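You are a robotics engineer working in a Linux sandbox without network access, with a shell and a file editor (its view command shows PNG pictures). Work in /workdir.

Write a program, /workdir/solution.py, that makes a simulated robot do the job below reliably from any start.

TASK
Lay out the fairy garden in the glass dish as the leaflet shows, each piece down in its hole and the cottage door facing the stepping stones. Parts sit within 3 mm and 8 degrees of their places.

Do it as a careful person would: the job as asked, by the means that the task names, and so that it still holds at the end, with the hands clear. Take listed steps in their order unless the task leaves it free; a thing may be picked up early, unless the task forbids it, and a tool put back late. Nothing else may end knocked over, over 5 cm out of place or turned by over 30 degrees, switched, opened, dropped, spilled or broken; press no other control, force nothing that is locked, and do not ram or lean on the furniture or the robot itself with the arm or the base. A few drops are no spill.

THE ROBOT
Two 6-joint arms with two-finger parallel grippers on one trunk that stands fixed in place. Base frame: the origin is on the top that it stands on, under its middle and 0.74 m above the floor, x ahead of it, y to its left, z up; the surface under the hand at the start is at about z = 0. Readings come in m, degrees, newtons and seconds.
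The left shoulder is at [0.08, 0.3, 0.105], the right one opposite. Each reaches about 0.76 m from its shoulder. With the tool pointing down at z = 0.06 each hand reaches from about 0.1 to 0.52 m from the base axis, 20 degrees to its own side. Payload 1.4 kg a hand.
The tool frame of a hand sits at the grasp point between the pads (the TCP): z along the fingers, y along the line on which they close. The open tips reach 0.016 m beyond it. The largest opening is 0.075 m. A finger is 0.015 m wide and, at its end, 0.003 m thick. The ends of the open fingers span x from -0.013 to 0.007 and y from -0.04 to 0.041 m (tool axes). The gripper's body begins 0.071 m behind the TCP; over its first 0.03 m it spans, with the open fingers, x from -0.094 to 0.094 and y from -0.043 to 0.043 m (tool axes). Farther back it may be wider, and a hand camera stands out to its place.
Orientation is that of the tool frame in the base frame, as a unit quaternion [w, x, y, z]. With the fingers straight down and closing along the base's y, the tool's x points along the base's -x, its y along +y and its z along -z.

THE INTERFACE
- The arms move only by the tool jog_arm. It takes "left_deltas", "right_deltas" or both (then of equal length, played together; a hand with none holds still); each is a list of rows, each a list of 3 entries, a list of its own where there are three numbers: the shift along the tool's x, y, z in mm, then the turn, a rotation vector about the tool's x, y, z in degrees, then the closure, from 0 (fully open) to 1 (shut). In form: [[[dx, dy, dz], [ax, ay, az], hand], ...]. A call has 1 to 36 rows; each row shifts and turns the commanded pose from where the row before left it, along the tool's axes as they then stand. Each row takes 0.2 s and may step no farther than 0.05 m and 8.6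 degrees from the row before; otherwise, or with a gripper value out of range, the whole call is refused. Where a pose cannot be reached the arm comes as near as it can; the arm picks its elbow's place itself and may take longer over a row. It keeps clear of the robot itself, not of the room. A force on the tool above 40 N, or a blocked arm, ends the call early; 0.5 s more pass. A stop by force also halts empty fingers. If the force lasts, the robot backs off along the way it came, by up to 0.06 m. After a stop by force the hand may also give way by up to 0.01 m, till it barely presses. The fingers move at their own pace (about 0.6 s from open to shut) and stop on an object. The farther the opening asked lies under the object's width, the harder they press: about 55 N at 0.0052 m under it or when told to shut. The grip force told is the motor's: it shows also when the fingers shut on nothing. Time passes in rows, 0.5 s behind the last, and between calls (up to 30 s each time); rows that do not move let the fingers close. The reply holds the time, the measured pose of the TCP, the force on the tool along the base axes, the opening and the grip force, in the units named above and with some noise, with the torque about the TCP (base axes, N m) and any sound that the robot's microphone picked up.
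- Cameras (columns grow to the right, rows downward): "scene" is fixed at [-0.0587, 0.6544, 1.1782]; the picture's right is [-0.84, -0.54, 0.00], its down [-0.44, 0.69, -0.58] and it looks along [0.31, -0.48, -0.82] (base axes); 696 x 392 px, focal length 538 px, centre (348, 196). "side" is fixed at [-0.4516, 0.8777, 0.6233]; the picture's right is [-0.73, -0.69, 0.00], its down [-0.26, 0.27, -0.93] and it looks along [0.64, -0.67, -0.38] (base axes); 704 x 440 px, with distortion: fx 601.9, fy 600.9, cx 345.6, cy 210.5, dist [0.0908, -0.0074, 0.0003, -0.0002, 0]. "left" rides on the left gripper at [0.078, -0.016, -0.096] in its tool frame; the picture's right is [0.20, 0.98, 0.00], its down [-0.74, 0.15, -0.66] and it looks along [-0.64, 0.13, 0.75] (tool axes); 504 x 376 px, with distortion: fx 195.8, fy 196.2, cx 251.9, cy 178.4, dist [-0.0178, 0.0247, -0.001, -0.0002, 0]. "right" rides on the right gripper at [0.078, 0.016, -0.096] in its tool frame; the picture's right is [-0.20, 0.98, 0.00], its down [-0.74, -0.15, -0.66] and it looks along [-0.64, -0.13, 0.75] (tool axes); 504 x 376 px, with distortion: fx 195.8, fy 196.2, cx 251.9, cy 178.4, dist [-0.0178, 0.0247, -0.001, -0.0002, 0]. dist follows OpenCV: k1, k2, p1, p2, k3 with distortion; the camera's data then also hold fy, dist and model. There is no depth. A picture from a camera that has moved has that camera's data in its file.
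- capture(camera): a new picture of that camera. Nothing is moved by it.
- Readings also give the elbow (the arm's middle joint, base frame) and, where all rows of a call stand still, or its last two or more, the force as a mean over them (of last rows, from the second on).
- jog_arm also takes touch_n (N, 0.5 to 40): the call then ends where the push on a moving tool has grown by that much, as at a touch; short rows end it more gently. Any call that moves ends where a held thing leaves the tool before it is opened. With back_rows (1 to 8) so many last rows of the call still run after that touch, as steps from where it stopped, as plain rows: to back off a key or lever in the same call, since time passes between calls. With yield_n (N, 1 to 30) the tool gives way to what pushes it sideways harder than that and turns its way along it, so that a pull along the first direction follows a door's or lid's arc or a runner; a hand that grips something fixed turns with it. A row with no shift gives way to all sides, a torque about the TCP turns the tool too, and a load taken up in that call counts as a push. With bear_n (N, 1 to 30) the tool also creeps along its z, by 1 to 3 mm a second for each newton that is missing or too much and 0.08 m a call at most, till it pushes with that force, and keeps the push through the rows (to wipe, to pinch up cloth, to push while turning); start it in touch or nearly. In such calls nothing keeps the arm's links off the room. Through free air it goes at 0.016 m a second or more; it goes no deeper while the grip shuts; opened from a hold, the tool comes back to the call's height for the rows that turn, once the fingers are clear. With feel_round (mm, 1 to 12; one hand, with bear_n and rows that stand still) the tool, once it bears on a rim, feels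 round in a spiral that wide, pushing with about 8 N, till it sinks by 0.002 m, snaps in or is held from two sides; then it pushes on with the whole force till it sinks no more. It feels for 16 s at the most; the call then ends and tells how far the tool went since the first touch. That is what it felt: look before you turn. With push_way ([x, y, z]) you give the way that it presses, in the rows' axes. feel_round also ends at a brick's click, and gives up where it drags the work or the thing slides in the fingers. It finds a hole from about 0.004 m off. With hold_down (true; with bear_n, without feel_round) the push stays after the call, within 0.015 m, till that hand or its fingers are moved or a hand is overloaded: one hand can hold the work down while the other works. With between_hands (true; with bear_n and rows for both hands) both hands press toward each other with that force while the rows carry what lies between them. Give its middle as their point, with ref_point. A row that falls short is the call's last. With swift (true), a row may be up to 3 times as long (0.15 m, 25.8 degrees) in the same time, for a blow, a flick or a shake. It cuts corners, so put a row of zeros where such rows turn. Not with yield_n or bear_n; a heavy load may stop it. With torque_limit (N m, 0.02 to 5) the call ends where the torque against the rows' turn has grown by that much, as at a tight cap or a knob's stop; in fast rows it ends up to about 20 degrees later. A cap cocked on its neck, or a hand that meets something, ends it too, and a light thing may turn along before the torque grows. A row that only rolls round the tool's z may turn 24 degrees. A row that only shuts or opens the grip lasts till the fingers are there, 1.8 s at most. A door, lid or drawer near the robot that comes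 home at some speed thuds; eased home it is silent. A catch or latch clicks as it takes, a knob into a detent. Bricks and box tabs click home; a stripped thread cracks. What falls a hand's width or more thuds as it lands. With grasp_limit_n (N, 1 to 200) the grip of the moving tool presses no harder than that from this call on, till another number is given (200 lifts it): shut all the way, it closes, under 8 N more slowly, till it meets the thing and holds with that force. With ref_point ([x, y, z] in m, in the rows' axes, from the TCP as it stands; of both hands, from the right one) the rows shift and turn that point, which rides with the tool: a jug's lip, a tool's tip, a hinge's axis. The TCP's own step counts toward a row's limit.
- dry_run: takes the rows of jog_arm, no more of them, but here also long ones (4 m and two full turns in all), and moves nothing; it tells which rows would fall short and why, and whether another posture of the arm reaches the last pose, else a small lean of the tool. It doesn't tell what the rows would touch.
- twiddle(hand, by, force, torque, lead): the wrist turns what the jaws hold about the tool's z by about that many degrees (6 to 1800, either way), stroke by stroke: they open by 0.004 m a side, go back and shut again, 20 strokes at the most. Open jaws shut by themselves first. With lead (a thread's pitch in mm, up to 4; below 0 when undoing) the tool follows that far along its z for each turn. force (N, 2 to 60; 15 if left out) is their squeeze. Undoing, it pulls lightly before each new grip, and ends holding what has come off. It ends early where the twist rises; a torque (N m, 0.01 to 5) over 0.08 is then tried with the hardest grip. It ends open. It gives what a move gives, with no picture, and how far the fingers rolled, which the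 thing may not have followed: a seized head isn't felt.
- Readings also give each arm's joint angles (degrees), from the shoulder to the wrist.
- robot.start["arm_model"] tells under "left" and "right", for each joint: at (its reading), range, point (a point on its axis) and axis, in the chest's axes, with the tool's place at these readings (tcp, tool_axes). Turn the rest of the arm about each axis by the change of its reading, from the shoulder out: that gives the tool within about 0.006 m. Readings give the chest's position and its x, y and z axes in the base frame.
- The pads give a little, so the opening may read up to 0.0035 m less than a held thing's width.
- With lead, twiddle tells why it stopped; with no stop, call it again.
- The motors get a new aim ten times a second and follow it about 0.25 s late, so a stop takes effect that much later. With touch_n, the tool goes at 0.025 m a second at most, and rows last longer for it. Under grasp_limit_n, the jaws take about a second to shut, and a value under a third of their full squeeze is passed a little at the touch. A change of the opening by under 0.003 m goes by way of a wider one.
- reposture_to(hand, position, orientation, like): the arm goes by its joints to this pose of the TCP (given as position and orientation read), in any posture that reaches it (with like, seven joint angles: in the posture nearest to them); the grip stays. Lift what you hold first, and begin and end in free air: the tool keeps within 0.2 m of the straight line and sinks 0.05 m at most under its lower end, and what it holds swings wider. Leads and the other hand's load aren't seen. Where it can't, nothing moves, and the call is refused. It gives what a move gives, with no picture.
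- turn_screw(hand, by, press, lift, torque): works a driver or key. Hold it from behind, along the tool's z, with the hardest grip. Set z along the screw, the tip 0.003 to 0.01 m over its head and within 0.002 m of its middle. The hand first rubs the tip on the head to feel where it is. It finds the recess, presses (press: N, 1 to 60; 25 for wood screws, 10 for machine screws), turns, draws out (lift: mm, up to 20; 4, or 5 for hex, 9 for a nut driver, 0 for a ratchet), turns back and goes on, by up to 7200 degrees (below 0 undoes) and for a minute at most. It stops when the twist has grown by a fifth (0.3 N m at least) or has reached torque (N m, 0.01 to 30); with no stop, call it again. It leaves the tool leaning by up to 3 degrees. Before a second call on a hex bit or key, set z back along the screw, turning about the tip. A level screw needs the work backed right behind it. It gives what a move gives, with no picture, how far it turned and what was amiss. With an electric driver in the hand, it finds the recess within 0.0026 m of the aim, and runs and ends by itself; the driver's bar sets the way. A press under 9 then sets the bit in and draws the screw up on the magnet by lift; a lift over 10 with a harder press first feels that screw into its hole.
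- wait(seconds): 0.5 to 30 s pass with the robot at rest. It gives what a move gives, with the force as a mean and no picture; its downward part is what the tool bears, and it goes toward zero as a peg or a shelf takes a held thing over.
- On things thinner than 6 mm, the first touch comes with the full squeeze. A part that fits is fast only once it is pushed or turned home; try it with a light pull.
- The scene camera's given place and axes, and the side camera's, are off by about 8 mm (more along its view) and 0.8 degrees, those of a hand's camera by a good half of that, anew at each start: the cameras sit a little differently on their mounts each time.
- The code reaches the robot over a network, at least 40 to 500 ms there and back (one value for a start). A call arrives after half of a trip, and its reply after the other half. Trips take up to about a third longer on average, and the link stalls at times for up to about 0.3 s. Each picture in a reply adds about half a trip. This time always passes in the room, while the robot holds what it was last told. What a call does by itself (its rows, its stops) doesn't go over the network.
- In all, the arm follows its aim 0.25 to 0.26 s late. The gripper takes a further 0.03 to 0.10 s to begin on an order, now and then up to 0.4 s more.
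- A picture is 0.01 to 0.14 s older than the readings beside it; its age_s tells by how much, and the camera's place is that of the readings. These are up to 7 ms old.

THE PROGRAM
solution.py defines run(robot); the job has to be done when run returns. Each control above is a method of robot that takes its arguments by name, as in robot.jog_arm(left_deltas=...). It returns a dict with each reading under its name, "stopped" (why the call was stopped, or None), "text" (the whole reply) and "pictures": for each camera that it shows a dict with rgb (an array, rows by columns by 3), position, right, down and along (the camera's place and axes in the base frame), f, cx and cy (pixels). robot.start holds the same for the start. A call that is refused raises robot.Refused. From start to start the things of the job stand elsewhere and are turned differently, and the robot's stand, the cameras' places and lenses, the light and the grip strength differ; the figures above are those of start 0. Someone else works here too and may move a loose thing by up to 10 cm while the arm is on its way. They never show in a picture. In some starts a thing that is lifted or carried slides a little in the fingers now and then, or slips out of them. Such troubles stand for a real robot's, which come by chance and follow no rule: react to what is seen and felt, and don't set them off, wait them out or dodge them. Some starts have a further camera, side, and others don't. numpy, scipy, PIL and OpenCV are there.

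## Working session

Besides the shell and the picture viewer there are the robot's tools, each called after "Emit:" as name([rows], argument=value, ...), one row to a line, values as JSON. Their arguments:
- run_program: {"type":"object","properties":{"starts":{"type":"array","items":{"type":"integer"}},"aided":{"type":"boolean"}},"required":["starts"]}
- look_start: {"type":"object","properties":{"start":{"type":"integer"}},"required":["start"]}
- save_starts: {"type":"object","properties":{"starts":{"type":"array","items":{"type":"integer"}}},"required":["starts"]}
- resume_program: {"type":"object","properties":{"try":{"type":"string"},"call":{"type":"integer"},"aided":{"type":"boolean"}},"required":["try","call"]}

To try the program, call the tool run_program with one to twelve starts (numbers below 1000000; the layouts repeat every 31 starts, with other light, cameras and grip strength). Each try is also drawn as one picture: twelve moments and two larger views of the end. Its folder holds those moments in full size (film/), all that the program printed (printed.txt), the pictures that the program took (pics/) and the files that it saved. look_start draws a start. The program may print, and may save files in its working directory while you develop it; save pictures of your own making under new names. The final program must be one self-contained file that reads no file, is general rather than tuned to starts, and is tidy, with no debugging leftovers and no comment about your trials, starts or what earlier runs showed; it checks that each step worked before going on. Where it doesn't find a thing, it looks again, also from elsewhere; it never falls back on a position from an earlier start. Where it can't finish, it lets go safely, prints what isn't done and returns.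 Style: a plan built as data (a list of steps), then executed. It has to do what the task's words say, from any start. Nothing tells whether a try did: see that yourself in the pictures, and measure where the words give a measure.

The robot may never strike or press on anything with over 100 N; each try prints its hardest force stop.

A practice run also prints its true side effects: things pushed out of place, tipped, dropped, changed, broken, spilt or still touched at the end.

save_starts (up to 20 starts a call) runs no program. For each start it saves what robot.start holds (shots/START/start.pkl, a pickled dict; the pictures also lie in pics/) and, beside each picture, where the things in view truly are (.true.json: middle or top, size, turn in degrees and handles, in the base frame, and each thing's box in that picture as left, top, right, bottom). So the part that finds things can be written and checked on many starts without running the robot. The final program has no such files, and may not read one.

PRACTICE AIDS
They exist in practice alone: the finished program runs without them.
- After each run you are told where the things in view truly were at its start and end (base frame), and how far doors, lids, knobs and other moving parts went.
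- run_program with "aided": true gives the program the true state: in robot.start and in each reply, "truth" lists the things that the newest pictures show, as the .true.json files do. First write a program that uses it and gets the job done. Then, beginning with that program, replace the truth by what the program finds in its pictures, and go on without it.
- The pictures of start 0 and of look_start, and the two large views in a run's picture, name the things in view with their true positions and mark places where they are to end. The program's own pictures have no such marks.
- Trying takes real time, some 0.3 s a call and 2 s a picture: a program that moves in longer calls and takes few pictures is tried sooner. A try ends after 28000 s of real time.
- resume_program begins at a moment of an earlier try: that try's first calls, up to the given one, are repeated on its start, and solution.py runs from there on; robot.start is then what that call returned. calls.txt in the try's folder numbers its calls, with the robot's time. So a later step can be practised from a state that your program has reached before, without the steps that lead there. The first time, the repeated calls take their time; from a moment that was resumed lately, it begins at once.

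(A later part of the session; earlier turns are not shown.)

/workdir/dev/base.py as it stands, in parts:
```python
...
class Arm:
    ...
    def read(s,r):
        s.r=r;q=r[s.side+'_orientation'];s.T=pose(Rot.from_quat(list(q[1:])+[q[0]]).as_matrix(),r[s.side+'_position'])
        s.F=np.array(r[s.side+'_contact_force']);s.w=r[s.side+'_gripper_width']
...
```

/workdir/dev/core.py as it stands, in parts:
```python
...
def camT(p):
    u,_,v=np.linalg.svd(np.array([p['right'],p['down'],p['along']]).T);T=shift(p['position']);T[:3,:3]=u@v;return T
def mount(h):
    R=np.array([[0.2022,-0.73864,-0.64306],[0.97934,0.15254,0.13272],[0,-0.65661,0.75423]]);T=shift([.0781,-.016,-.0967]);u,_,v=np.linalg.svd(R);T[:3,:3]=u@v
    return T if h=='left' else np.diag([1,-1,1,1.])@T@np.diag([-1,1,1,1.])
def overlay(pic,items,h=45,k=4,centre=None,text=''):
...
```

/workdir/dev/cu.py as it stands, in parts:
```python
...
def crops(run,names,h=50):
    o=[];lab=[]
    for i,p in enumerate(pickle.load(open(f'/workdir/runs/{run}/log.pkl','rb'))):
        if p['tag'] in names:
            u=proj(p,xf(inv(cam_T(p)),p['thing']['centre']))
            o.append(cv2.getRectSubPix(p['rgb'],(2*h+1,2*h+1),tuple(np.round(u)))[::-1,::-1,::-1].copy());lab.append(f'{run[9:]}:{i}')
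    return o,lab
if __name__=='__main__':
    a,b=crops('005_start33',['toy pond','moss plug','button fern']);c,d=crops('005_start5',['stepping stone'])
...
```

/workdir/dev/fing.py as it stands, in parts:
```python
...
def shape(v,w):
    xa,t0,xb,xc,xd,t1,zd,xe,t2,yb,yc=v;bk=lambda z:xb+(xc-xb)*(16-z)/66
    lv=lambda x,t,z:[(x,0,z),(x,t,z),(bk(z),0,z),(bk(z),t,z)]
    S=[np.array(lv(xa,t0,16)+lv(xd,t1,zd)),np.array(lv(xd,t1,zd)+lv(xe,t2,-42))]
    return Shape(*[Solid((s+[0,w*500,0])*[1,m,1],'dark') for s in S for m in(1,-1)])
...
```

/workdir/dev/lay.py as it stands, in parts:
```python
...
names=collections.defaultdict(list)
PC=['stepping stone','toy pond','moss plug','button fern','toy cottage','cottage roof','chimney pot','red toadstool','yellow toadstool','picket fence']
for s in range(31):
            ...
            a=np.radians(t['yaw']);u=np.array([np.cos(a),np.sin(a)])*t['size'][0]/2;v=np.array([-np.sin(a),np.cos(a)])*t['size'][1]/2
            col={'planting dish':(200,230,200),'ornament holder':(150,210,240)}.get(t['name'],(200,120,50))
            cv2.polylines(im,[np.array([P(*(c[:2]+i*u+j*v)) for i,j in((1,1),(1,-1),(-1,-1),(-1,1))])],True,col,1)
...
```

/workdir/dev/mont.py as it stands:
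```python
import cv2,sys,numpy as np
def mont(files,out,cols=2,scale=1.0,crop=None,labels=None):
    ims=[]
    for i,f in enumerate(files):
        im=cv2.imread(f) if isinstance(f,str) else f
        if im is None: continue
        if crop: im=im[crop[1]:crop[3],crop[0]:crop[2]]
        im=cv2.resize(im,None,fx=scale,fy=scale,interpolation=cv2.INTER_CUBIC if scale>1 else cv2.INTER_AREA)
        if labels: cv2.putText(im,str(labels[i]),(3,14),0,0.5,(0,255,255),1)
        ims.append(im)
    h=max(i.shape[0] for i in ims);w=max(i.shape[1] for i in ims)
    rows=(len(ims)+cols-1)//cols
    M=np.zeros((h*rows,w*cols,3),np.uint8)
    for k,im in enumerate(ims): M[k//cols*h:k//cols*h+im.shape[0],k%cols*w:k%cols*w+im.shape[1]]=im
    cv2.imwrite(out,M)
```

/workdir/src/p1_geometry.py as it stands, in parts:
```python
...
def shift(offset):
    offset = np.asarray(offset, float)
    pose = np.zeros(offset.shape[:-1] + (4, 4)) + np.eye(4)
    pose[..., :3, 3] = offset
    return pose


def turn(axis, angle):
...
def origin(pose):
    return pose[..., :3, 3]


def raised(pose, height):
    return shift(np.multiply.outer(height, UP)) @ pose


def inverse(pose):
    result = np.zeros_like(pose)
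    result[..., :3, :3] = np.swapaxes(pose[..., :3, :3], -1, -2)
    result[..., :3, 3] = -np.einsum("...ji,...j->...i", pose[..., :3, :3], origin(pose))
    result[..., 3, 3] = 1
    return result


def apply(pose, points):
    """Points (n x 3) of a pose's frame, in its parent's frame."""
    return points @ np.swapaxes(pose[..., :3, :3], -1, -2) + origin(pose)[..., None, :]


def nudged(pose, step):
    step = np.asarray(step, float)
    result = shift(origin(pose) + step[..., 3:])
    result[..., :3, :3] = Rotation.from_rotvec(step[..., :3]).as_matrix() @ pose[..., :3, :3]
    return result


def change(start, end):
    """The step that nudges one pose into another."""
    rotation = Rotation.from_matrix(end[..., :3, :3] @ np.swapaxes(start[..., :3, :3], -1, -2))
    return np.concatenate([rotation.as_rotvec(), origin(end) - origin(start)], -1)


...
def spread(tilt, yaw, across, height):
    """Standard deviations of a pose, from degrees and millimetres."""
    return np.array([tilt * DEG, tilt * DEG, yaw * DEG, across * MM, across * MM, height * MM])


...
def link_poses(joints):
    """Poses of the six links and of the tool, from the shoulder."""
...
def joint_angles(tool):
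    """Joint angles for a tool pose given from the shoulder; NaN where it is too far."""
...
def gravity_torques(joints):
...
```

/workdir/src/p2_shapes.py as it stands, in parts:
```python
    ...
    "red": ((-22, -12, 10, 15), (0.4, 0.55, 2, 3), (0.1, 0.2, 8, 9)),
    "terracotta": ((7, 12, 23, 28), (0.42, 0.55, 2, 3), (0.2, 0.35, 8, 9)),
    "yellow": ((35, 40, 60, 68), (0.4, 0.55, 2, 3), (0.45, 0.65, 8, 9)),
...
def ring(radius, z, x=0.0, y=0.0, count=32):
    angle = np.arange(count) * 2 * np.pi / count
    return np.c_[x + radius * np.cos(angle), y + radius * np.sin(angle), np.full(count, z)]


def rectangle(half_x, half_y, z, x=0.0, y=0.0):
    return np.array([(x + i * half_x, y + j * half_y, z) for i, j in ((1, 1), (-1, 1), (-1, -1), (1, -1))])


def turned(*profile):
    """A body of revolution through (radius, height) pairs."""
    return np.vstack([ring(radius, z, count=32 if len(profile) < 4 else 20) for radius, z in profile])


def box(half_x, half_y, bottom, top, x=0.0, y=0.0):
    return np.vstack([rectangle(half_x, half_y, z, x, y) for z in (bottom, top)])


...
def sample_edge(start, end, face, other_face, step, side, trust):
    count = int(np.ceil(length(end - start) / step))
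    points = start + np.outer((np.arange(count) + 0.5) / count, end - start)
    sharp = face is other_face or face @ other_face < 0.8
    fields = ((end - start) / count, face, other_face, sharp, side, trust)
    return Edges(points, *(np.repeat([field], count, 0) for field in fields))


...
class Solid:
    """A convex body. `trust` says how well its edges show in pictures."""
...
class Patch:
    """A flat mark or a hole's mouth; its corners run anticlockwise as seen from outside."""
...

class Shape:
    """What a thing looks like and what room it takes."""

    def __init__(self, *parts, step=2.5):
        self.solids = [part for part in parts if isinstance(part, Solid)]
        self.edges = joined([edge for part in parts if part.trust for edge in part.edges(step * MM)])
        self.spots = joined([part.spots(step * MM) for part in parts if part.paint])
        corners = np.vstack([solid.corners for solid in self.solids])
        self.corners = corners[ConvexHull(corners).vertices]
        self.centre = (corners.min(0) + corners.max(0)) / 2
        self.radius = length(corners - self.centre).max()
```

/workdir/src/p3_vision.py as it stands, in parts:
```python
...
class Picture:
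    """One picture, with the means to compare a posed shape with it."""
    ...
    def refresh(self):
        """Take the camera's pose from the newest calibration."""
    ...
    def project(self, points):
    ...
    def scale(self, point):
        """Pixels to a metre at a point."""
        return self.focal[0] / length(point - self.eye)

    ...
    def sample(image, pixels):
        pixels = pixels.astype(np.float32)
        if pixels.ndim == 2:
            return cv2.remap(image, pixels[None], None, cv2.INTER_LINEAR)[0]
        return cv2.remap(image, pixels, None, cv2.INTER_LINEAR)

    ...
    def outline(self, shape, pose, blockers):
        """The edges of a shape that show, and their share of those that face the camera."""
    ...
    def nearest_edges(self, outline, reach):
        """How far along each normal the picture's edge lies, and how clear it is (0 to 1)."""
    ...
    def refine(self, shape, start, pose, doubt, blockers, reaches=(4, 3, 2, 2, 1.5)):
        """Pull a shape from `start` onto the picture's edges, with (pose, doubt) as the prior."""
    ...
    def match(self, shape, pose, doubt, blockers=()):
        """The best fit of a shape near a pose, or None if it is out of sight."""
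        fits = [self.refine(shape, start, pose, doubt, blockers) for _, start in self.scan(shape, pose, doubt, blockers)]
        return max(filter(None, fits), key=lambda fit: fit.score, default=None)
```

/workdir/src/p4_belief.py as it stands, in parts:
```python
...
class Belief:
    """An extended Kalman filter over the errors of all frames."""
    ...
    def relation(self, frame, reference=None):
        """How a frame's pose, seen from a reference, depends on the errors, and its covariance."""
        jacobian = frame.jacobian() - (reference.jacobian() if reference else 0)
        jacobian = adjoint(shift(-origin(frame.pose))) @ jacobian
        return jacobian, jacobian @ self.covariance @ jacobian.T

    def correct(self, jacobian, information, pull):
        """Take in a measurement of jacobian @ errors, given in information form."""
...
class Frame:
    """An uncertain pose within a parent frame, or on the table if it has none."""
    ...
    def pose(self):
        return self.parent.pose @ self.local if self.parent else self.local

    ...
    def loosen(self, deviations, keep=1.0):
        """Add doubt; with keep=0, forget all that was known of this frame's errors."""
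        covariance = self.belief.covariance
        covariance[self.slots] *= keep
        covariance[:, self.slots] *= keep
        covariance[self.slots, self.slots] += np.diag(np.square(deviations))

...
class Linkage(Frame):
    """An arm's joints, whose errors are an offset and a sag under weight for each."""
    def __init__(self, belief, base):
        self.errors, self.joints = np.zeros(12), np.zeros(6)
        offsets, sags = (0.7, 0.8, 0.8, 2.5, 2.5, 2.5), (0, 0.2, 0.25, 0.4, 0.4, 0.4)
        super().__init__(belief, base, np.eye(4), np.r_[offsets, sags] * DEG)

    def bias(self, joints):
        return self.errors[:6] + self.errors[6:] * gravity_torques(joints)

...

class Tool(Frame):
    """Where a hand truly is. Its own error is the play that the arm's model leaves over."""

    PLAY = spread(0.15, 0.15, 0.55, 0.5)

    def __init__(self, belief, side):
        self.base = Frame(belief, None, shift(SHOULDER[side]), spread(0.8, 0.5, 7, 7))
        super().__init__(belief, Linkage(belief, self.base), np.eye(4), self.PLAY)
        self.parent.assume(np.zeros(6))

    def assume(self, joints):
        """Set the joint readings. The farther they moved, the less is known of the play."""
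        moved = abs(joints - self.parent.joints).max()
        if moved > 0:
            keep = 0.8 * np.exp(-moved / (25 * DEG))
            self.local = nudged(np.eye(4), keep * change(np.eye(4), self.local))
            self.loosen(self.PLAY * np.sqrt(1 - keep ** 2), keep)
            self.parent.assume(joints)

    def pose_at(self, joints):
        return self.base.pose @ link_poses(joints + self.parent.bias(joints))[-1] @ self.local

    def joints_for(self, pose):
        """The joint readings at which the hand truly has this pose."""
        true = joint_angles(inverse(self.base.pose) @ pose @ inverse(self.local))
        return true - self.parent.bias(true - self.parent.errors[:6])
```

```bash
cd /workdir/src; python - <<'E'
s=open('p2_shapes.py').read()
s=s.replace('''class Shape:
''','''class Stroke:
    """An open line that shows from one side."""

    paint, trust = None, 1.0

    def __init__(self, points, face):
        self.corners, self.face = np.asarray(points, float) * MM, np.asarray(face, float)

    def edges(self, step):
        for start, end in itertools.pairwise(self.corners):
            yield sample_edge(start, end, self.face, self.face, step, 0, self.trust)


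class Shape:
''')
s+='''

# Cross sections of a finger: z, front x, back x, and inner and outer y from the pad.
FINGER = np.array([(16, 5.5, -7.5, -0.2, 2.7), (-10.5, 5.4, -31.1, 1.2, 7.5),
                   (-42, 5.5, -59.1, 2.8, 20.5), (-66, 5.5, -80, 4, 25)])


@lru_cache
def fingers_shape(opening):
    """The gripper as its own camera sees it."""
    parts = [Solid(box(45, 50, -120, -64, x=-40), trust=0)]
    for side in (1, -1):
        cuts = np.array([[(x, side * (y + opening / 2), z) for x in (front, back) for y in (inner, outer)]
                         for z, front, back, inner, outer in FINGER])
        parts += [Solid(np.vstack(pair), "dark", trust=0) for pair in itertools.pairwise(cuts)]
        parts.append(Stroke([cuts[2, 2], cuts[0, 2], cuts[0, 0], *cuts[:3, 1]], (1, 0, 0)))
    return Shape(*parts)
'''
open('p2_shapes.py','w').write(s)
E
cat > ../dev/cal.py <<'E'
from core import *
HO=[(-95,52,18.2),(95,52,18.2),(-48,14,6.1),(-46,-36,6.1),(48,18,6.1),(4,0,13.35),(-3,-40,13.35),(-96,-26,19.35),(78,-25,23.35),(0,50,23.1,19.1),(-62,-75,27,3.05),(58,-75,27,3.05)]
def dish_shape(z=52): return Shape(Solid(box(131,88,0,z),trust=0),Patch(rectangle(131,88,z),'soil',trust=0),*[Patch(ring(h[2],z,h[0],h[1],24) if len(h)==3 else rectangle(h[2],h[3],z,h[0],h[1]),'dark') for h in HO],step=5)
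DS=dish_shape()
def tempered(pic,shape,f,k=1):
    c=apply(f.pose,shape.centre[None])[0];ray=c-pic.eye;sc=pic.scale(c);size=shape.radius*sc
    N=block_diag(np.eye(3)*(.4*k/size)**2,np.eye(3)*(.2/sc)**2+np.outer(ray,ray)*(.25*k/size)**2);G=np.linalg.inv(np.eye(6)+f.information@N)
    return G@f.information,G@f.pull
def observe(B,pic,fr,shape,least=.25,blockers=()):
    pic.refresh();A,S=B.relation(fr,pic.camera);f=pic.match(shape,fr.pose,S,blockers)
    if f is None: return None,None
    d=change(fr.pose,f.pose)/spread(1,1,1,1)
    if f.score>least: B.correct(A,*tempered(pic,shape,f))
    return f,d
def calibrate(run,fsig=0,zsig=0,verbose=False):
    L=pickle.load(open(f'/workdir/runs/{run}/log.pkl','rb'));B=Belief();T={h:Tool(B,h) for h in SHOULDER};C={h:Frame(B,T[h],mount(h),spread(.3,.3,4,4)) for h in T}
    F={h:Frame(B,T[h],np.eye(4),spread(0,0,fsig,fsig)) for h in T}
    t=[t for p in L for t in p['truth'] or [] if t['name']=='planting dish'][0]
    dish=Frame(B,None,shift(t['centre'][:2]+[0])@turn(Z,t['yaw']*DEG),spread(0,.5,.5,zsig));P=[]
    for p in L:
        if p['cam'] not in T or p['tag']=='grip': continue
        h=p['side'];q=joint_angles(shift(-SHOULDER[h])@camT(p)@inverse(mount(h)));pic=Picture(p,C[h],q,fingers_shape(round(p['w']*1000)));pic.d=p;P.append(pic)
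    for it in range(2):
        for fr in B.frames: fr.loosen(fr.prior,0)
        for h in T:
            for pic in [p for p in P if p.d['side']==h][:3]: f,d=observe(B,pic,F[h],pic.fingers)
        R=[]
        for pic in P:
            if pic.d['tag']=='dish':
                f,d=observe(B,pic,dish,DS)
                if f: R.append(np.r_[f.score,f.shown,d])
    R=np.array(R)
    if verbose: print(run,'score',R[:,0],'\ninnov rms',np.median(abs(R[:,2:]),0)*1.5,'z',dish.local[2,3]*1000,[origin(F[h].local)*1000 for h in T])
    return B,T,P,dish
if __name__=='__main__':
    for r in('004_start2','004_start33','004_start16'):
        t=time.time();B,T,P,dish=calibrate(r,3,0,True);print(time.time()-t)
        for h in T: print(T[h].parent.errors/DEG,change(shift(SHOULDER[h]),T[h].base.local)/spread(1,1,1,1))
E
cd ../dev; python cal.py
```

```text
004_start2 score [0.82 0.81 0.74 0.8  0.8  0.74 0.78 0.81 0.7  0.79 0.78 0.79 0.8  0.82 0.81 0.83 0.82 0.8  0.76 0.79 0.81 0.78 0.84 0.78 0.78 0.82 0.83 0.79 0.74 0.81 0.76 0.78 0.8
 0.83 0.76 0.83] 
innov rms [0.15 0.11 0.23 0.89 0.97 0.49] z 0.0 [array([ 0.72,  0.19, -2.78]), array([ 0.77,  0.04, -3.94])]
3.7825639247894287
[-0.37 -0.59 -0.34 -1.86 -2.53 -2.95  0.    0.09  0.15  0.29  0.83  0.18] [-0.13 -0.79 -0.2  -7.79 -2.74  0.41]
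[ 0.12 -0.73  0.16 -1.13  1.38 -1.44  0.    0.07  0.1   0.12  0.61  0.17] [-0.16 -0.58  0.04 -2.99  4.44  0.12]
004_start33 score [0.84 0.82 0.74 0.82 0.82 0.75 0.78 0.79 0.69 0.81 0.78 0.8  0.78 0.81 0.81 0.84 0.84 0.82 0.75 0.79 0.82 0.76 0.85 0.74 0.74 0.83 0.8  0.72 0.71 0.82 0.77 0.77 0.79
 0.82 0.72 0.82] 
innov rms [0.16 0.13 0.18 1.03 0.79 0.61] z 0.0 [array([ 0.76,  0.05, -2.11]), array([ 0.7 , -0.17, -3.69])]
4.4240663051605225
[-0.34 -0.86 -0.2  -1.77 -2.48 -2.75  0.    0.09  0.12  0.32  0.89  0.1 ] [ 0.23 -0.61 -0.18 -7.35 -1.77  1.5 ]
[ 0.1  -0.87  0.36 -1.12  1.23 -1.42  0.    0.08  0.05  0.14  0.72  0.15] [-0.1  -0.63  0.04 -4.26  4.48  0.06]
004_start16 score [0.78 0.76 0.76 0.69 0.75 0.72 0.69 0.7  0.75 0.71 0.71 0.75 0.78 0.74 0.76 0.75 0.69 0.8  0.8  0.81 0.77 0.82 0.85 0.78 0.8  0.8  0.83 0.8  0.84 0.78 0.81 0.76 0.83
 0.76 0.8  0.84] 
innov rms [0.16 0.21 0.15 0.93 0.83 0.72] z 0.0 [array([ 1.25, -0.16, -3.09]), array([ 0.29, -0.08, -3.17])]
3.9070286750793457
[ 0.07 -0.53 -0.54  2.26 -0.32  0.87  0.    0.09  0.11  0.73  0.63  0.22] [ 0.61 -1.22  0.03 10.26 -2.96 -2.91]
[-0.19 -0.09  0.28  4.88 -0.28 -3.57  0.    0.07  0.14  0.34  0.39  0.14] [-0.55 -1.38 -0.08 21.64  3.26 -3.91]
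```

```bash
cd /workdir/dev; cat > cal2.py <<'E'
from cal import *
from scipy.optimize import least_squares
import os
if not os.path.exists('../tmp/M.pkl'):
    M=[]
    for r in('004_start2','004_start33','004_start16'):
        B,T,P,dish=calibrate(r,3,0)
        for h in T:
            F=[f for f in B.frames if f.parent is T[h]];mt=inverse(F[1].local)@F[0].local;m=[]
            for p in P:
                if p.d['side']==h and p.d['tag']=='dish':
                    p.refresh();f=p.refine(DS,dish.pose,dish.pose,np.diag(spread(2,2,9,9)**2),[]);m.append((p.joints,dish.pose@inverse(f.pose)@p.pose@inverse(mt),joint_angles(shift(-SHOULDER[h])@p.d['cmd'])))
            M.append((h,dish.pose,*map(np.array,zip(*m))))
    pickle.dump(M,open('../tmp/M.pkl','wb'))
M=pickle.load(open('../tmp/M.pkl','rb'))
bl={'off':(6,2),'br':(3,1),'bt':(3,10),'comp':(6,.4),'tt':(3,4),'tr':(3,.3),'scale':(1,2),'sgn':(6,.4),'gain':(6,2),'fr':(6,.3),'link':(12,3)}
def run(use,show):
    sig=np.concatenate([np.full(*bl[b]) for b in use]);RR=[];O=[]
    for h,D,q,T,qc in M:
        g=gravity_torques(q)
        def un(x):
            d={b:np.zeros(bl[b][0]) for b in bl};k=0
            for b in use: d[b]=(x*sig)[k:k+bl[b][0]];k+=bl[b][0]
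            return d
        def res(x):
            d=un(x);qq=q+(d['off']+d['comp']*g+d['sgn']*np.tanh(g/.05))*DEG+d['gain']/100*(q-q.mean(0))+d['fr']*(q-qc);Ls=link_poses(qq);C=Ls[-1].copy()
            C[:,:3,3]+=sum(Ls[k+1][:,:3,:3]@d['link'][3*k:3*k+3]*MM for k in range(4))
            C=nudged(shift(SHOULDER[h]),np.r_[d['br']*DEG,d['bt']*MM])@C@nudged(np.eye(4),np.r_[d['tr']*DEG,d['tt']*MM])
            U=T.copy();U[:,:3,3]+=(origin(T@mount(h))-origin(D)-[0,0,.052])*d['scale']/100
            return change(C,U)/spread(1,1,1,1)
        r=least_squares(lambda x:np.r_[(res(x)/[.12,.12,.12,.4,.4,.4]).ravel(),x],np.zeros(len(sig)));RR.append(res(r.x));O.append(np.concatenate([un(r.x)[b] for b in show]))
    print(use[3:],np.sqrt((np.vstack(RR)**2).mean(0)));print(np.array(O)[[0,1,4,5]])
b=['off','br','bt','comp']
for e in(['tt'],['scale'],['tt','scale'],['sgn'],['gain'],['tt','sgn'],['tt','fr'],['tt','gain']): run(b+e,e)
E
python cal2.py
```

```text
['comp', 'tt'] [0.11 0.13 0.14 0.52 0.44 0.39]
[[ 0.9   0.15 -2.53]
 [ 0.71  0.1  -2.75]
 [ 1.44 -0.08 -3.19]
 [ 0.58  0.09 -2.02]]
['comp', 'scale'] [0.11 0.13 0.14 0.65 0.56 0.44]
[[-0.48]
 [-0.4 ]
 [-0.66]
 [-0.36]]
['comp', 'tt', 'scale'] [0.11 0.13 0.14 0.52 0.43 0.39]
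[[ 1.08  0.12 -2.6   0.16]
 [ 1.07  0.13 -3.14  0.28]
 [ 1.59 -0.11 -3.31  0.13]
 [ 0.45  0.08 -1.81 -0.09]]
['comp', 'sgn'] [0.12 0.12 0.14 0.8  0.57 0.43]
[[ 0.   -0.01 -0.04  0.25  0.14  0.11]
 [-0.   -0.03 -0.02 -0.04  0.05  0.15]
 [-0.   -0.01 -0.08  0.22  0.04  0.22]
 [-0.    0.01 -0.04  0.19  0.07  0.16]]
['comp', 'gain'] [0.12 0.15 0.11 0.66 0.47 0.43]
[[-0.96  2.13 -0.19 -0.12 -1.86 -0.  ]
 [-0.95  0.16  0.13 -0.44 -2.41 -0.09]
 [-0.79  1.48  0.16 -0.47 -2.03 -0.1 ]
 [-0.38  1.61  0.28  0.28 -1.67 -0.04]]
['comp', 'tt', 'sgn'] [0.1  0.12 0.14 0.53 0.45 0.39]
[[ 0.95  0.13 -2.21 -0.   -0.   -0.01  0.12  0.11  0.14]
 [ 0.8   0.1  -2.48  0.   -0.02 -0.01 -0.04  0.11  0.15]
 [ 1.51 -0.09 -2.96  0.   -0.   -0.04  0.09  0.03  0.26]
 [ 0.68  0.09 -1.8  -0.    0.01 -0.02  0.2   0.12  0.18]]
['comp', 'tt', 'fr'] [0.1  0.12 0.08 0.41 0.34 0.3 ]
[[ 0.93  0.29 -2.34  0.4   0.01  0.01  0.01  0.19  0.03]
 [ 0.79 -0.03 -2.48  0.4   0.13  0.05  0.06  0.11  0.18]
 [ 1.48 -0.06 -3.68  0.19  0.05  0.01  0.05  0.04  0.21]
 [ 0.53 -0.06 -2.81  0.33  0.1   0.03  0.02  0.09  0.18]]
['comp', 'tt', 'gain'] [0.11 0.13 0.11 0.5  0.4  0.38]
[[ 0.78  0.19 -2.1  -0.83  0.65 -0.14 -0.07 -0.88 -0.04]
 [ 0.74  0.01 -2.84 -0.99 -1.33 -0.12 -0.17 -1.19 -0.11]
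 [ 1.41 -0.06 -3.37 -0.57 -0.11  0.1  -0.47 -0.26 -0.17]
 [ 0.56  0.05 -1.43 -0.44  0.7   0.16  0.31 -0.87 -0.06]]
```

```bash
cd /workdir/src; python - <<'E'
s=open('p4_belief.py').read()
a=s.index('class Tool(Frame)')
s=s[:a]+'''class Tool(Frame):
    """Where a hand truly is. Its own error is the play that the arm's model leaves over."""

    PLAY = spread(0.15, 0.17, 0.65, 0.5)

    def __init__(self, belief, side):
        self.base = Frame(belief, None, shift(SHOULDER[side]), spread(0.8, 0.4, 8, 4))
        self.linkage = Linkage(belief, self.base)
        palm = Frame(belief, self.linkage, shift((0.9 * MM, 0, -2.7 * MM)), spread(0.15, 0.15, 0.5, 0.8))
        super().__init__(belief, palm, np.eye(4), self.PLAY)

    def assume(self, joints):
        """Set the joint readings. The farther they moved, the less is known of the play."""
        moved = abs(joints - self.linkage.joints).max()
        if moved > 0:
            keep = 0.8 * np.exp(-moved / (25 * DEG)) if moved > 0.12 * DEG else 1
            self.local = nudged(np.eye(4), keep * change(np.eye(4), self.local))
            self.loosen(self.PLAY * np.sqrt(1 - keep ** 2), keep)
            self.linkage.assume(joints)

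    def pose_at(self, joints):
        return self.base.pose @ link_poses(joints + self.linkage.bias(joints))[-1] @ self.parent.local @ self.local

    def joints_for(self, pose):
        """The joint readings at which the hand truly has this pose."""
        true = joint_angles(inverse(self.base.pose) @ pose @ inverse(self.parent.local @ self.local))
        return true - self.linkage.bias(true - self.linkage.errors[:6])
'''
s=s.replace('''        self.errors, self.joints = np.zeros(12), np.zeros(6)
''','''        self.errors = np.r_[np.zeros(6), 0, 0.08, 0.12, 0.3, 0.6, 0.15] * DEG
''').replace('''(0, 0.2, 0.25, 0.4, 0.4, 0.4)
        super().__init__(belief, base, np.eye(4), np.r_[offsets, sags] * DEG)
''','''(0, 0.05, 0.1, 0.3, 0.3, 0.2)
        super().__init__(belief, base, np.eye(4), np.r_[offsets, sags] * DEG)
        self.assume(np.zeros(6))
''')
open('p4_belief.py','w').write(s)
E
cd ../dev; cat > dims.py <<'E'
from cal import *
from scipy.optimize import least_squares
def front(pts,y): return [(x,y,z) for x,z in pts]
def cottage(hx,hy,h,rx,ry,dw,d0,d1,wx,wz,ws):
    sq=lambda x:front([(x-ws,wz-ws),(x+ws,wz-ws),(x+ws,wz+ws),(x-ws,wz+ws)],-hy)
    return [Solid(box(hx,hy,0,h),'cream'),Patch(rectangle(rx,ry,h)),Patch(front([(-dw,d0),(dw,d0),(dw,d1-3),(dw*.45,d1),(-dw*.45,d1),(-dw,d1-3)],-hy),'blue'),Patch(sq(wx),'dark'),Patch(sq(-wx),'dark')]
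def fence(p,w,t,sh,top,b):
    return [Solid(box(26,2,0,b),'pale')]+[Solid(np.vstack([box(w,t,b,sh,x=k*p),[(k*p,t,top),(k*p,-t,top)]]),'pale') for k in range(-2,3)]
def toad(r,z0,r0,z1,r1,z2,r2,z3,r3,top): return [Solid(turned((r,0),(r,z0+1)),'pale'),Solid(turned((r0,z0),(r1,z1),(r2,z2),(r3,z3),(2.5,top)),'red')]
K={'stepping stone':(lambda r,h,r2:[Solid(turned((r,0),(r2,h)),'pale')],[12,15,12]),
'toy pond':(lambda r,h,r2,h2,r3:[Solid(turned((r,0),(r3,h)),'pale'),Patch(ring(r2,h),'blue',darker=False)],[22,16,18,16,22]),
'moss plug':(lambda r,h,r2:[Solid(turned((r,0),(r2,h)),'dark'),Solid(turned((r2-.3,h),(14,h+8),(5,h+13)),'green',trust=0)],[18,22,18]),
'button fern':(lambda r,h,r2:[Solid(turned((r,0),(r2,h)),'dark'),Solid(turned((5,h),(19,60),(14,78)),'green',trust=0)],[17,34,17]),
'chimney pot':(lambda r,h,b,r2:[Solid(turned((r,0),(r2,h)),'terracotta'),Patch(ring(b,h))],[7,20,3.5,7]),
'toy cottage':(cottage,[22,18,42,14,10,6,3,22,14,24,3.5]),
'cottage roof':(lambda hx,hy,z0,z1,ty,z2,pr,pz,tx:[Solid(np.vstack([box(hx,hy,z0,z1),rectangle(tx,ty,z2)]),'red'),Solid(turned((pr,z2),(pr,pz)))],[26,22,7,9,7,30,2.7,42,26]),
'red toadstool':(toad,[5,30,11.5,34,12,39,10,43,6.5,45]),
'picket fence':(fence,[11,3.7,2,33,37,11])}
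names=sys.argv[1:] or list(K);C=[calibrate(f'005_start{s}') for s in(33,7,5)];ims=[]
for n in names:
    mk,v0=K[n];v=np.array(v0,float);G=[];sh=Shape(*mk(*v))
    for B,T,P,dish in C:
        ps=[p for p in P if p.d['tag']==n]
        if not ps: continue
        t=ps[0].d['thing'];T0=shift(t['centre'][:2]+[t['foot_top_z'][0]])@turn(Z,t['yaw']*DEG);fr=Frame(B,None,T0,spread(0,1,1,0));ok=[]
        bl=[(Shape(Solid(box(40,60,0,20),'wood')),shift(t['centre'][:2]+[0])@turn(Z,t['yaw']*DEG))] if 'fence' in n else []
        for p in ps:
            f,d=observe(B,p,fr,sh,.15,bl)
            if f and f.score>.15: ok.append(p);p.refresh();p.sc=f.score
        G+=[[p,fr,bl,len(G)] for p in ok]
    ids=sorted({g[3] for g in G});sg=np.r_[np.full(len(v),2.),np.tile([3,3,3],len(ids)),np.full(3*len(G),.5)];x=np.zeros(len(sg))
    def pose(x,k):
        a=(x*sg)[len(v)+3*ids.index(G[k][3]):][:3];b=(x*sg)[len(v)+3*len(ids)+3*k:][:3];return nudged(G[k][1].pose,np.r_[0,0,a[2]*DEG,(b+[a[0],a[1],0])*MM])
    from scipy.spatial import cKDTree
    for reach in(4,3,2,2,1.5):
        vv=v+(x*sg)[:len(v)];sh=Shape(*mk(*vv),step=1.5);shs=[Shape(*mk(*(vv+e*.02)),step=1.5) for e in np.eye(len(v))];H=np.eye(len(x));b=-x.copy();RR=[]
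        for k,(p,fr,bl,_) in enumerate(G):
            o=p.outline(sh,pose(x,k),bl)[0];off,c=p.nearest_edges(o,reach);J=np.zeros((len(off),len(x)));loc=apply(inverse(pose(x,k)),o.point)
            for j in range(len(x)):
                if j<len(v):
                    u=p.outline(shs[j],pose(x,k),bl)[0];dd,i=cKDTree(u.pixel).query(o.pixel);dn=((u.pixel[i]-o.pixel)*o.normal).sum(1)/.02;J[:,j]=np.where(abs(dn)<5,dn,0)*sg[j]
                else: J[:,j]=((p.project(apply(pose(x+np.eye(len(x))[j]*.01,k),loc))-o.pixel)*o.normal).sum(1)/.01
            w=2*o.weight*c/(1+(off/(.3*reach))**2);H+=(J.T*w)@J;b+=(J.T*w)@off;RR+=list(abs(off[c>.4]))
        x+=np.linalg.solve(H,b)
    print(n,len(G),v+(x*sg)[:len(v)],'+-',(np.sqrt(np.diag(np.linalg.inv(H)))*sg)[:len(v)],round(np.median(RR),2),np.array([g[0].sc for g in G]))
    for k in np.linspace(0,len(G)-1,4 if len(names)<5 else 2).astype(int): ims.append(overlay(G[k][0],[(sh,pose(x,k),G[k][2])],*((38,4) if sh.radius>.027 else (25,6))))
mont(ims,'../tmp/a.png',6 if len(names)>4 else 4)
E
time python dims.py
```

```text
stepping stone 8 [11.58 15.14 11.9 ] +- [0.13 0.31 0.04] 0.18 [0.51 0.6  0.67 0.84 0.69 0.66 0.7  0.77]
toy pond 12 [21.62 16.26 17.79 16.   22.01] +- [0.1  0.22 0.03 2.   0.03] 0.19 [0.37 0.45 0.54 0.54 0.41 0.48 0.51 0.54 0.45 0.5  0.52 0.52]
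moss plug 12 [18.14 22.25 18.57] +- [0.06 0.19 0.04] 0.19 [0.71 0.63 0.67 0.68 0.71 0.66 0.65 0.66 0.66 0.64 0.68 0.56]
button fern 12 [17.02 29.93 17.23] +- [0.06 0.14 0.04] 0.09 [0.46 0.5  0.52 0.54 0.43 0.48 0.53 0.54 0.47 0.49 0.51 0.48]
chimney pot 8 [ 7.12 19.22  3.37  7.1 ] +- [0.09 0.23 0.07 0.05] 0.13 [0.6  0.7  0.76 0.8  0.71 0.76 0.82 0.79]
toy cottage 12 [22.11 18.03 42.15 12.81  8.75  5.62 -0.35 29.69 14.49 25.41  4.53] +- [0.03 0.03 0.11 0.04 0.03 0.12 0.37 0.27 0.13 0.21 0.1 ] 0.18 [0.45 0.56 0.59 0.51 0.54 0.38 0.29 0.3  0.48 0.56 0.61 0.64]
cottage roof 4 [26.42 22.72  8.56  9.31  7.26 29.34  2.93 40.13 26.15] +- [0.1  0.08 0.52 0.49 0.06 0.45 0.07 0.47 0.1 ] 0.22 [0.58 0.59 0.6  0.6 ]
red toadstool 4 [ 5.1  29.79 11.84 34.17 12.32 40.43  9.9  43.    6.5  45.  ] +- [0.13 0.54 0.19 0.63 0.13 0.67 0.36 2.   2.   2.  ] 0.11 [0.54 0.66 0.55 0.5 ]
picket fence 12 [11.33  3.52  2.01 32.65 37.23 11.2 ] +- [0.02 0.03 0.02 0.26 0.27 0.29] 0.21 [0.35 0.38 0.57 0.44 0.45 0.55 0.83 0.45 0.37 0.74 0.51 0.48]
real	0m18.024s
user	0m18.310s
sys	0m1.689s
```

View /workdir/tmp/a.png

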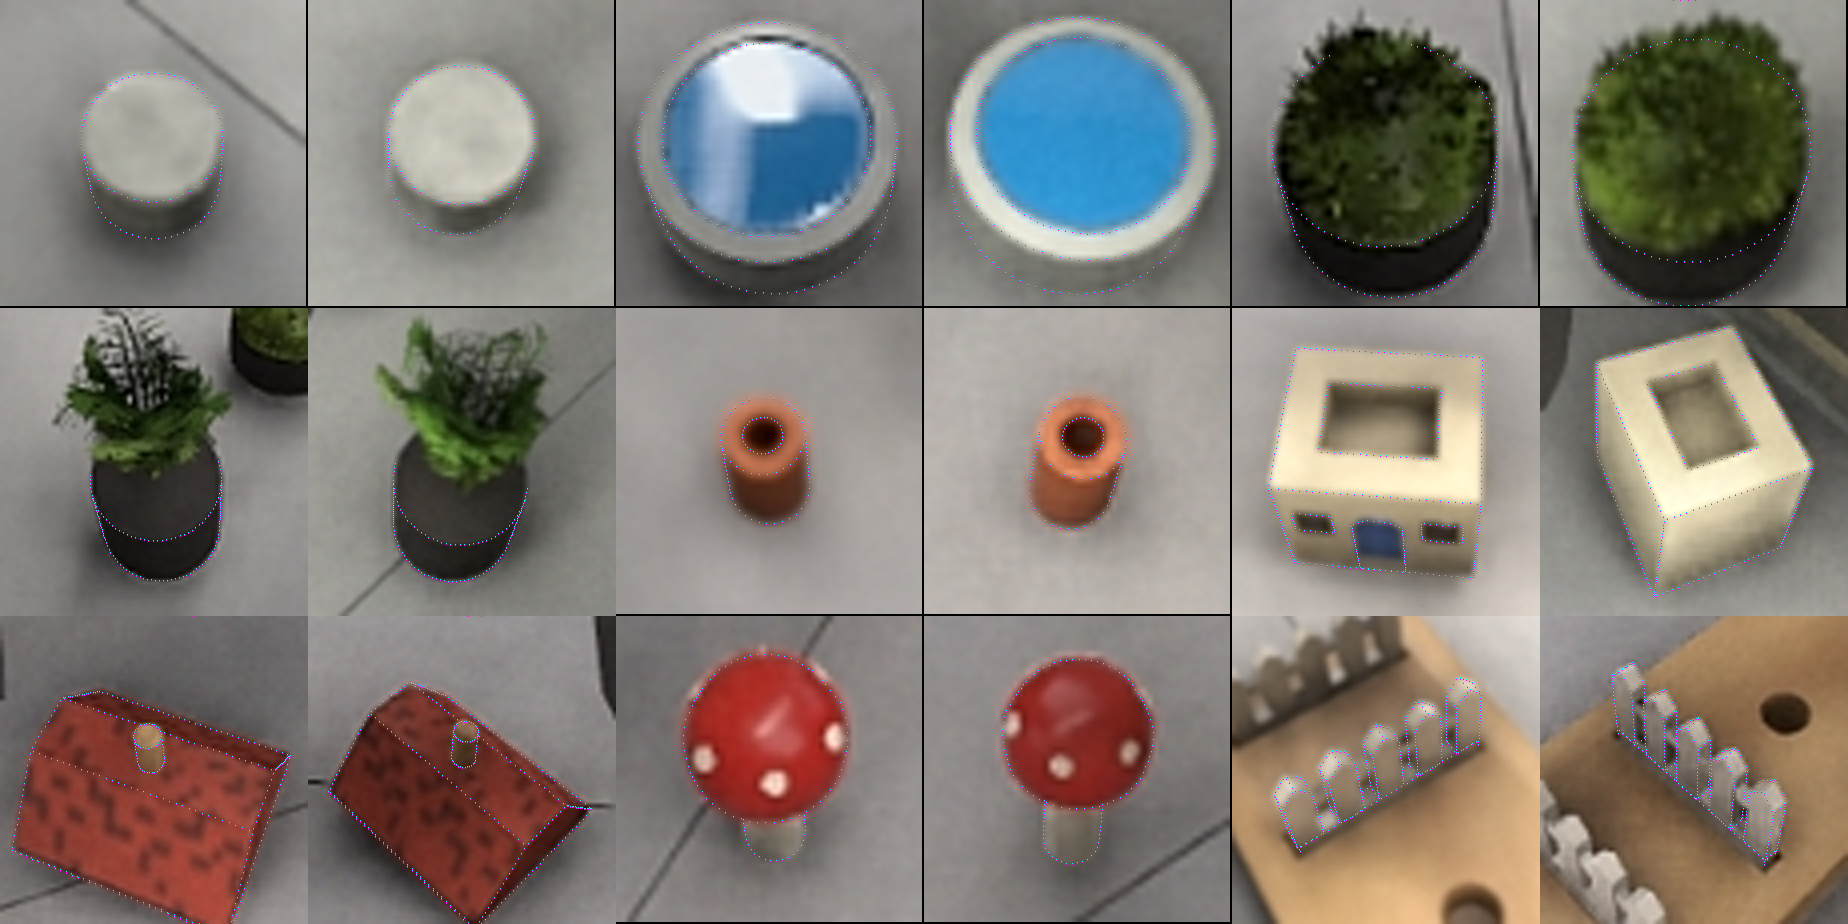

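```bash
cd /workdir/dev; cat > geo.py <<'E'
from cal import *
B,T,P,dish=calibrate('005_start7');ims=[]
def ortho(p,T,xs,ys):
    p.refresh();g=np.stack(np.meshgrid(xs,ys,[0.]),-1)[:,:,0]*MM;im=p.sample(p.rgb,p.project(apply(T,g)))[...,::-1].copy()
    for i,x in enumerate(xs):
        if abs(x%10)<1e-6: im[:(10 if abs(x%50)<1e-6 else 4),i]=(0,0,255)
    for i,y in enumerate(ys):
        if abs(y%10)<1e-6: im[i,:(10 if abs(y%50)<1e-6 else 4)]=(0,0,255)
    return im
tr={t['name']:t for p in P for t in p.d['truth'] or []};print([(k,t['centre'],t['size'],t['yaw']) for k,t in tr.items() if 'lea' in k or 'hold' in k or 'card' in k])
t=tr['ornament holder'];H=shift(t['centre'][:2]+[.02])@turn(Z,t['yaw']*DEG)
f=[p for p in P if p.d['tag']=='picket fence']
for p in f[0:3:2]: ims.append(ortho(p,H,np.arange(-110,110,1/3).round(6),np.arange(50,-50,-1/3).round(6)))
c=[p for p in P if p.d['tag']=='toy cottage'][1];t=c.d['thing'];sh=Shape(Solid(box(22,18,0,42),'cream'),Patch(rectangle(12.9,8.8,42)));c.refresh()
ft=c.match(sh,shift(t['centre'][:2]+[0])@turn(Z,t['yaw']*DEG),np.diag(spread(.2,2,2,1)**2))
ims.append(ortho(c,ft.pose@shift([0,-.018,0])@turn(X,90*DEG),np.arange(-25,25,1/6).round(6),np.arange(50,0,-1/6).round(6)))
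d=[p for p in P if p.d['tag']=='dish'];ims.append(ortho(d[1],raised(dish.pose,.052),np.arange(-150,150,.5),np.arange(100,-110,-.5)))
mont(ims,'../tmp/a.png',2)
import json,glob
for s in range(31):
    for f in glob.glob(f'/workdir/shots/{s}/pics/*.true.json'):
        j=json.load(open(f))
        for k in j:
            if k!='things' and s==0: print(k,str(j[k])[:200])
for r in glob.glob('/workdir/runs/00[45]*/log.pkl'): print(r,{str((t['name'],t['centre'],t['size'],t['yaw'],t['tilt'])) for p in pickle.load(open(r,'rb')) for t in p['truth'] or [] if 'lea' in t['name']})
E
python geo.py
```

```text
[('ornament holder', [0.373, -0.324, 0.01], [0.2, 0.075, 0.02], -85.0)]
time_s 0.0
time_s 0.0
time_s 0.0
time_s 0.0
/workdir/runs/005_start7/log.pkl set()
/workdir/runs/004_start33/log.pkl {"('fairy garden leaflet', [0.595, 0.009, 0.133], [0.42, 0.193, 0.265], -89.0, 0)"}
/workdir/runs/005_start5/log.pkl {"('fairy garden leaflet', [0.544, 0.1, 0.133], [0.42, 0.193, 0.265], -90.0, 0)"}
/workdir/runs/004_start2/log.pkl {"('fairy garden leaflet', [0.595, 0.009, 0.133], [0.42, 0.193, 0.265], -89.0, 0)"}
/workdir/runs/004_start16/log.pkl {"('fairy garden leaflet', [0.594, 0.0, 0.133], [0.42, 0.193, 0.265], -90.0, 0)"}
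/workdir/runs/005_start33/log.pkl {"('fairy garden leaflet', [0.595, 0.009, 0.133], [0.42, 0.193, 0.265], -89.0, 0)"}
```

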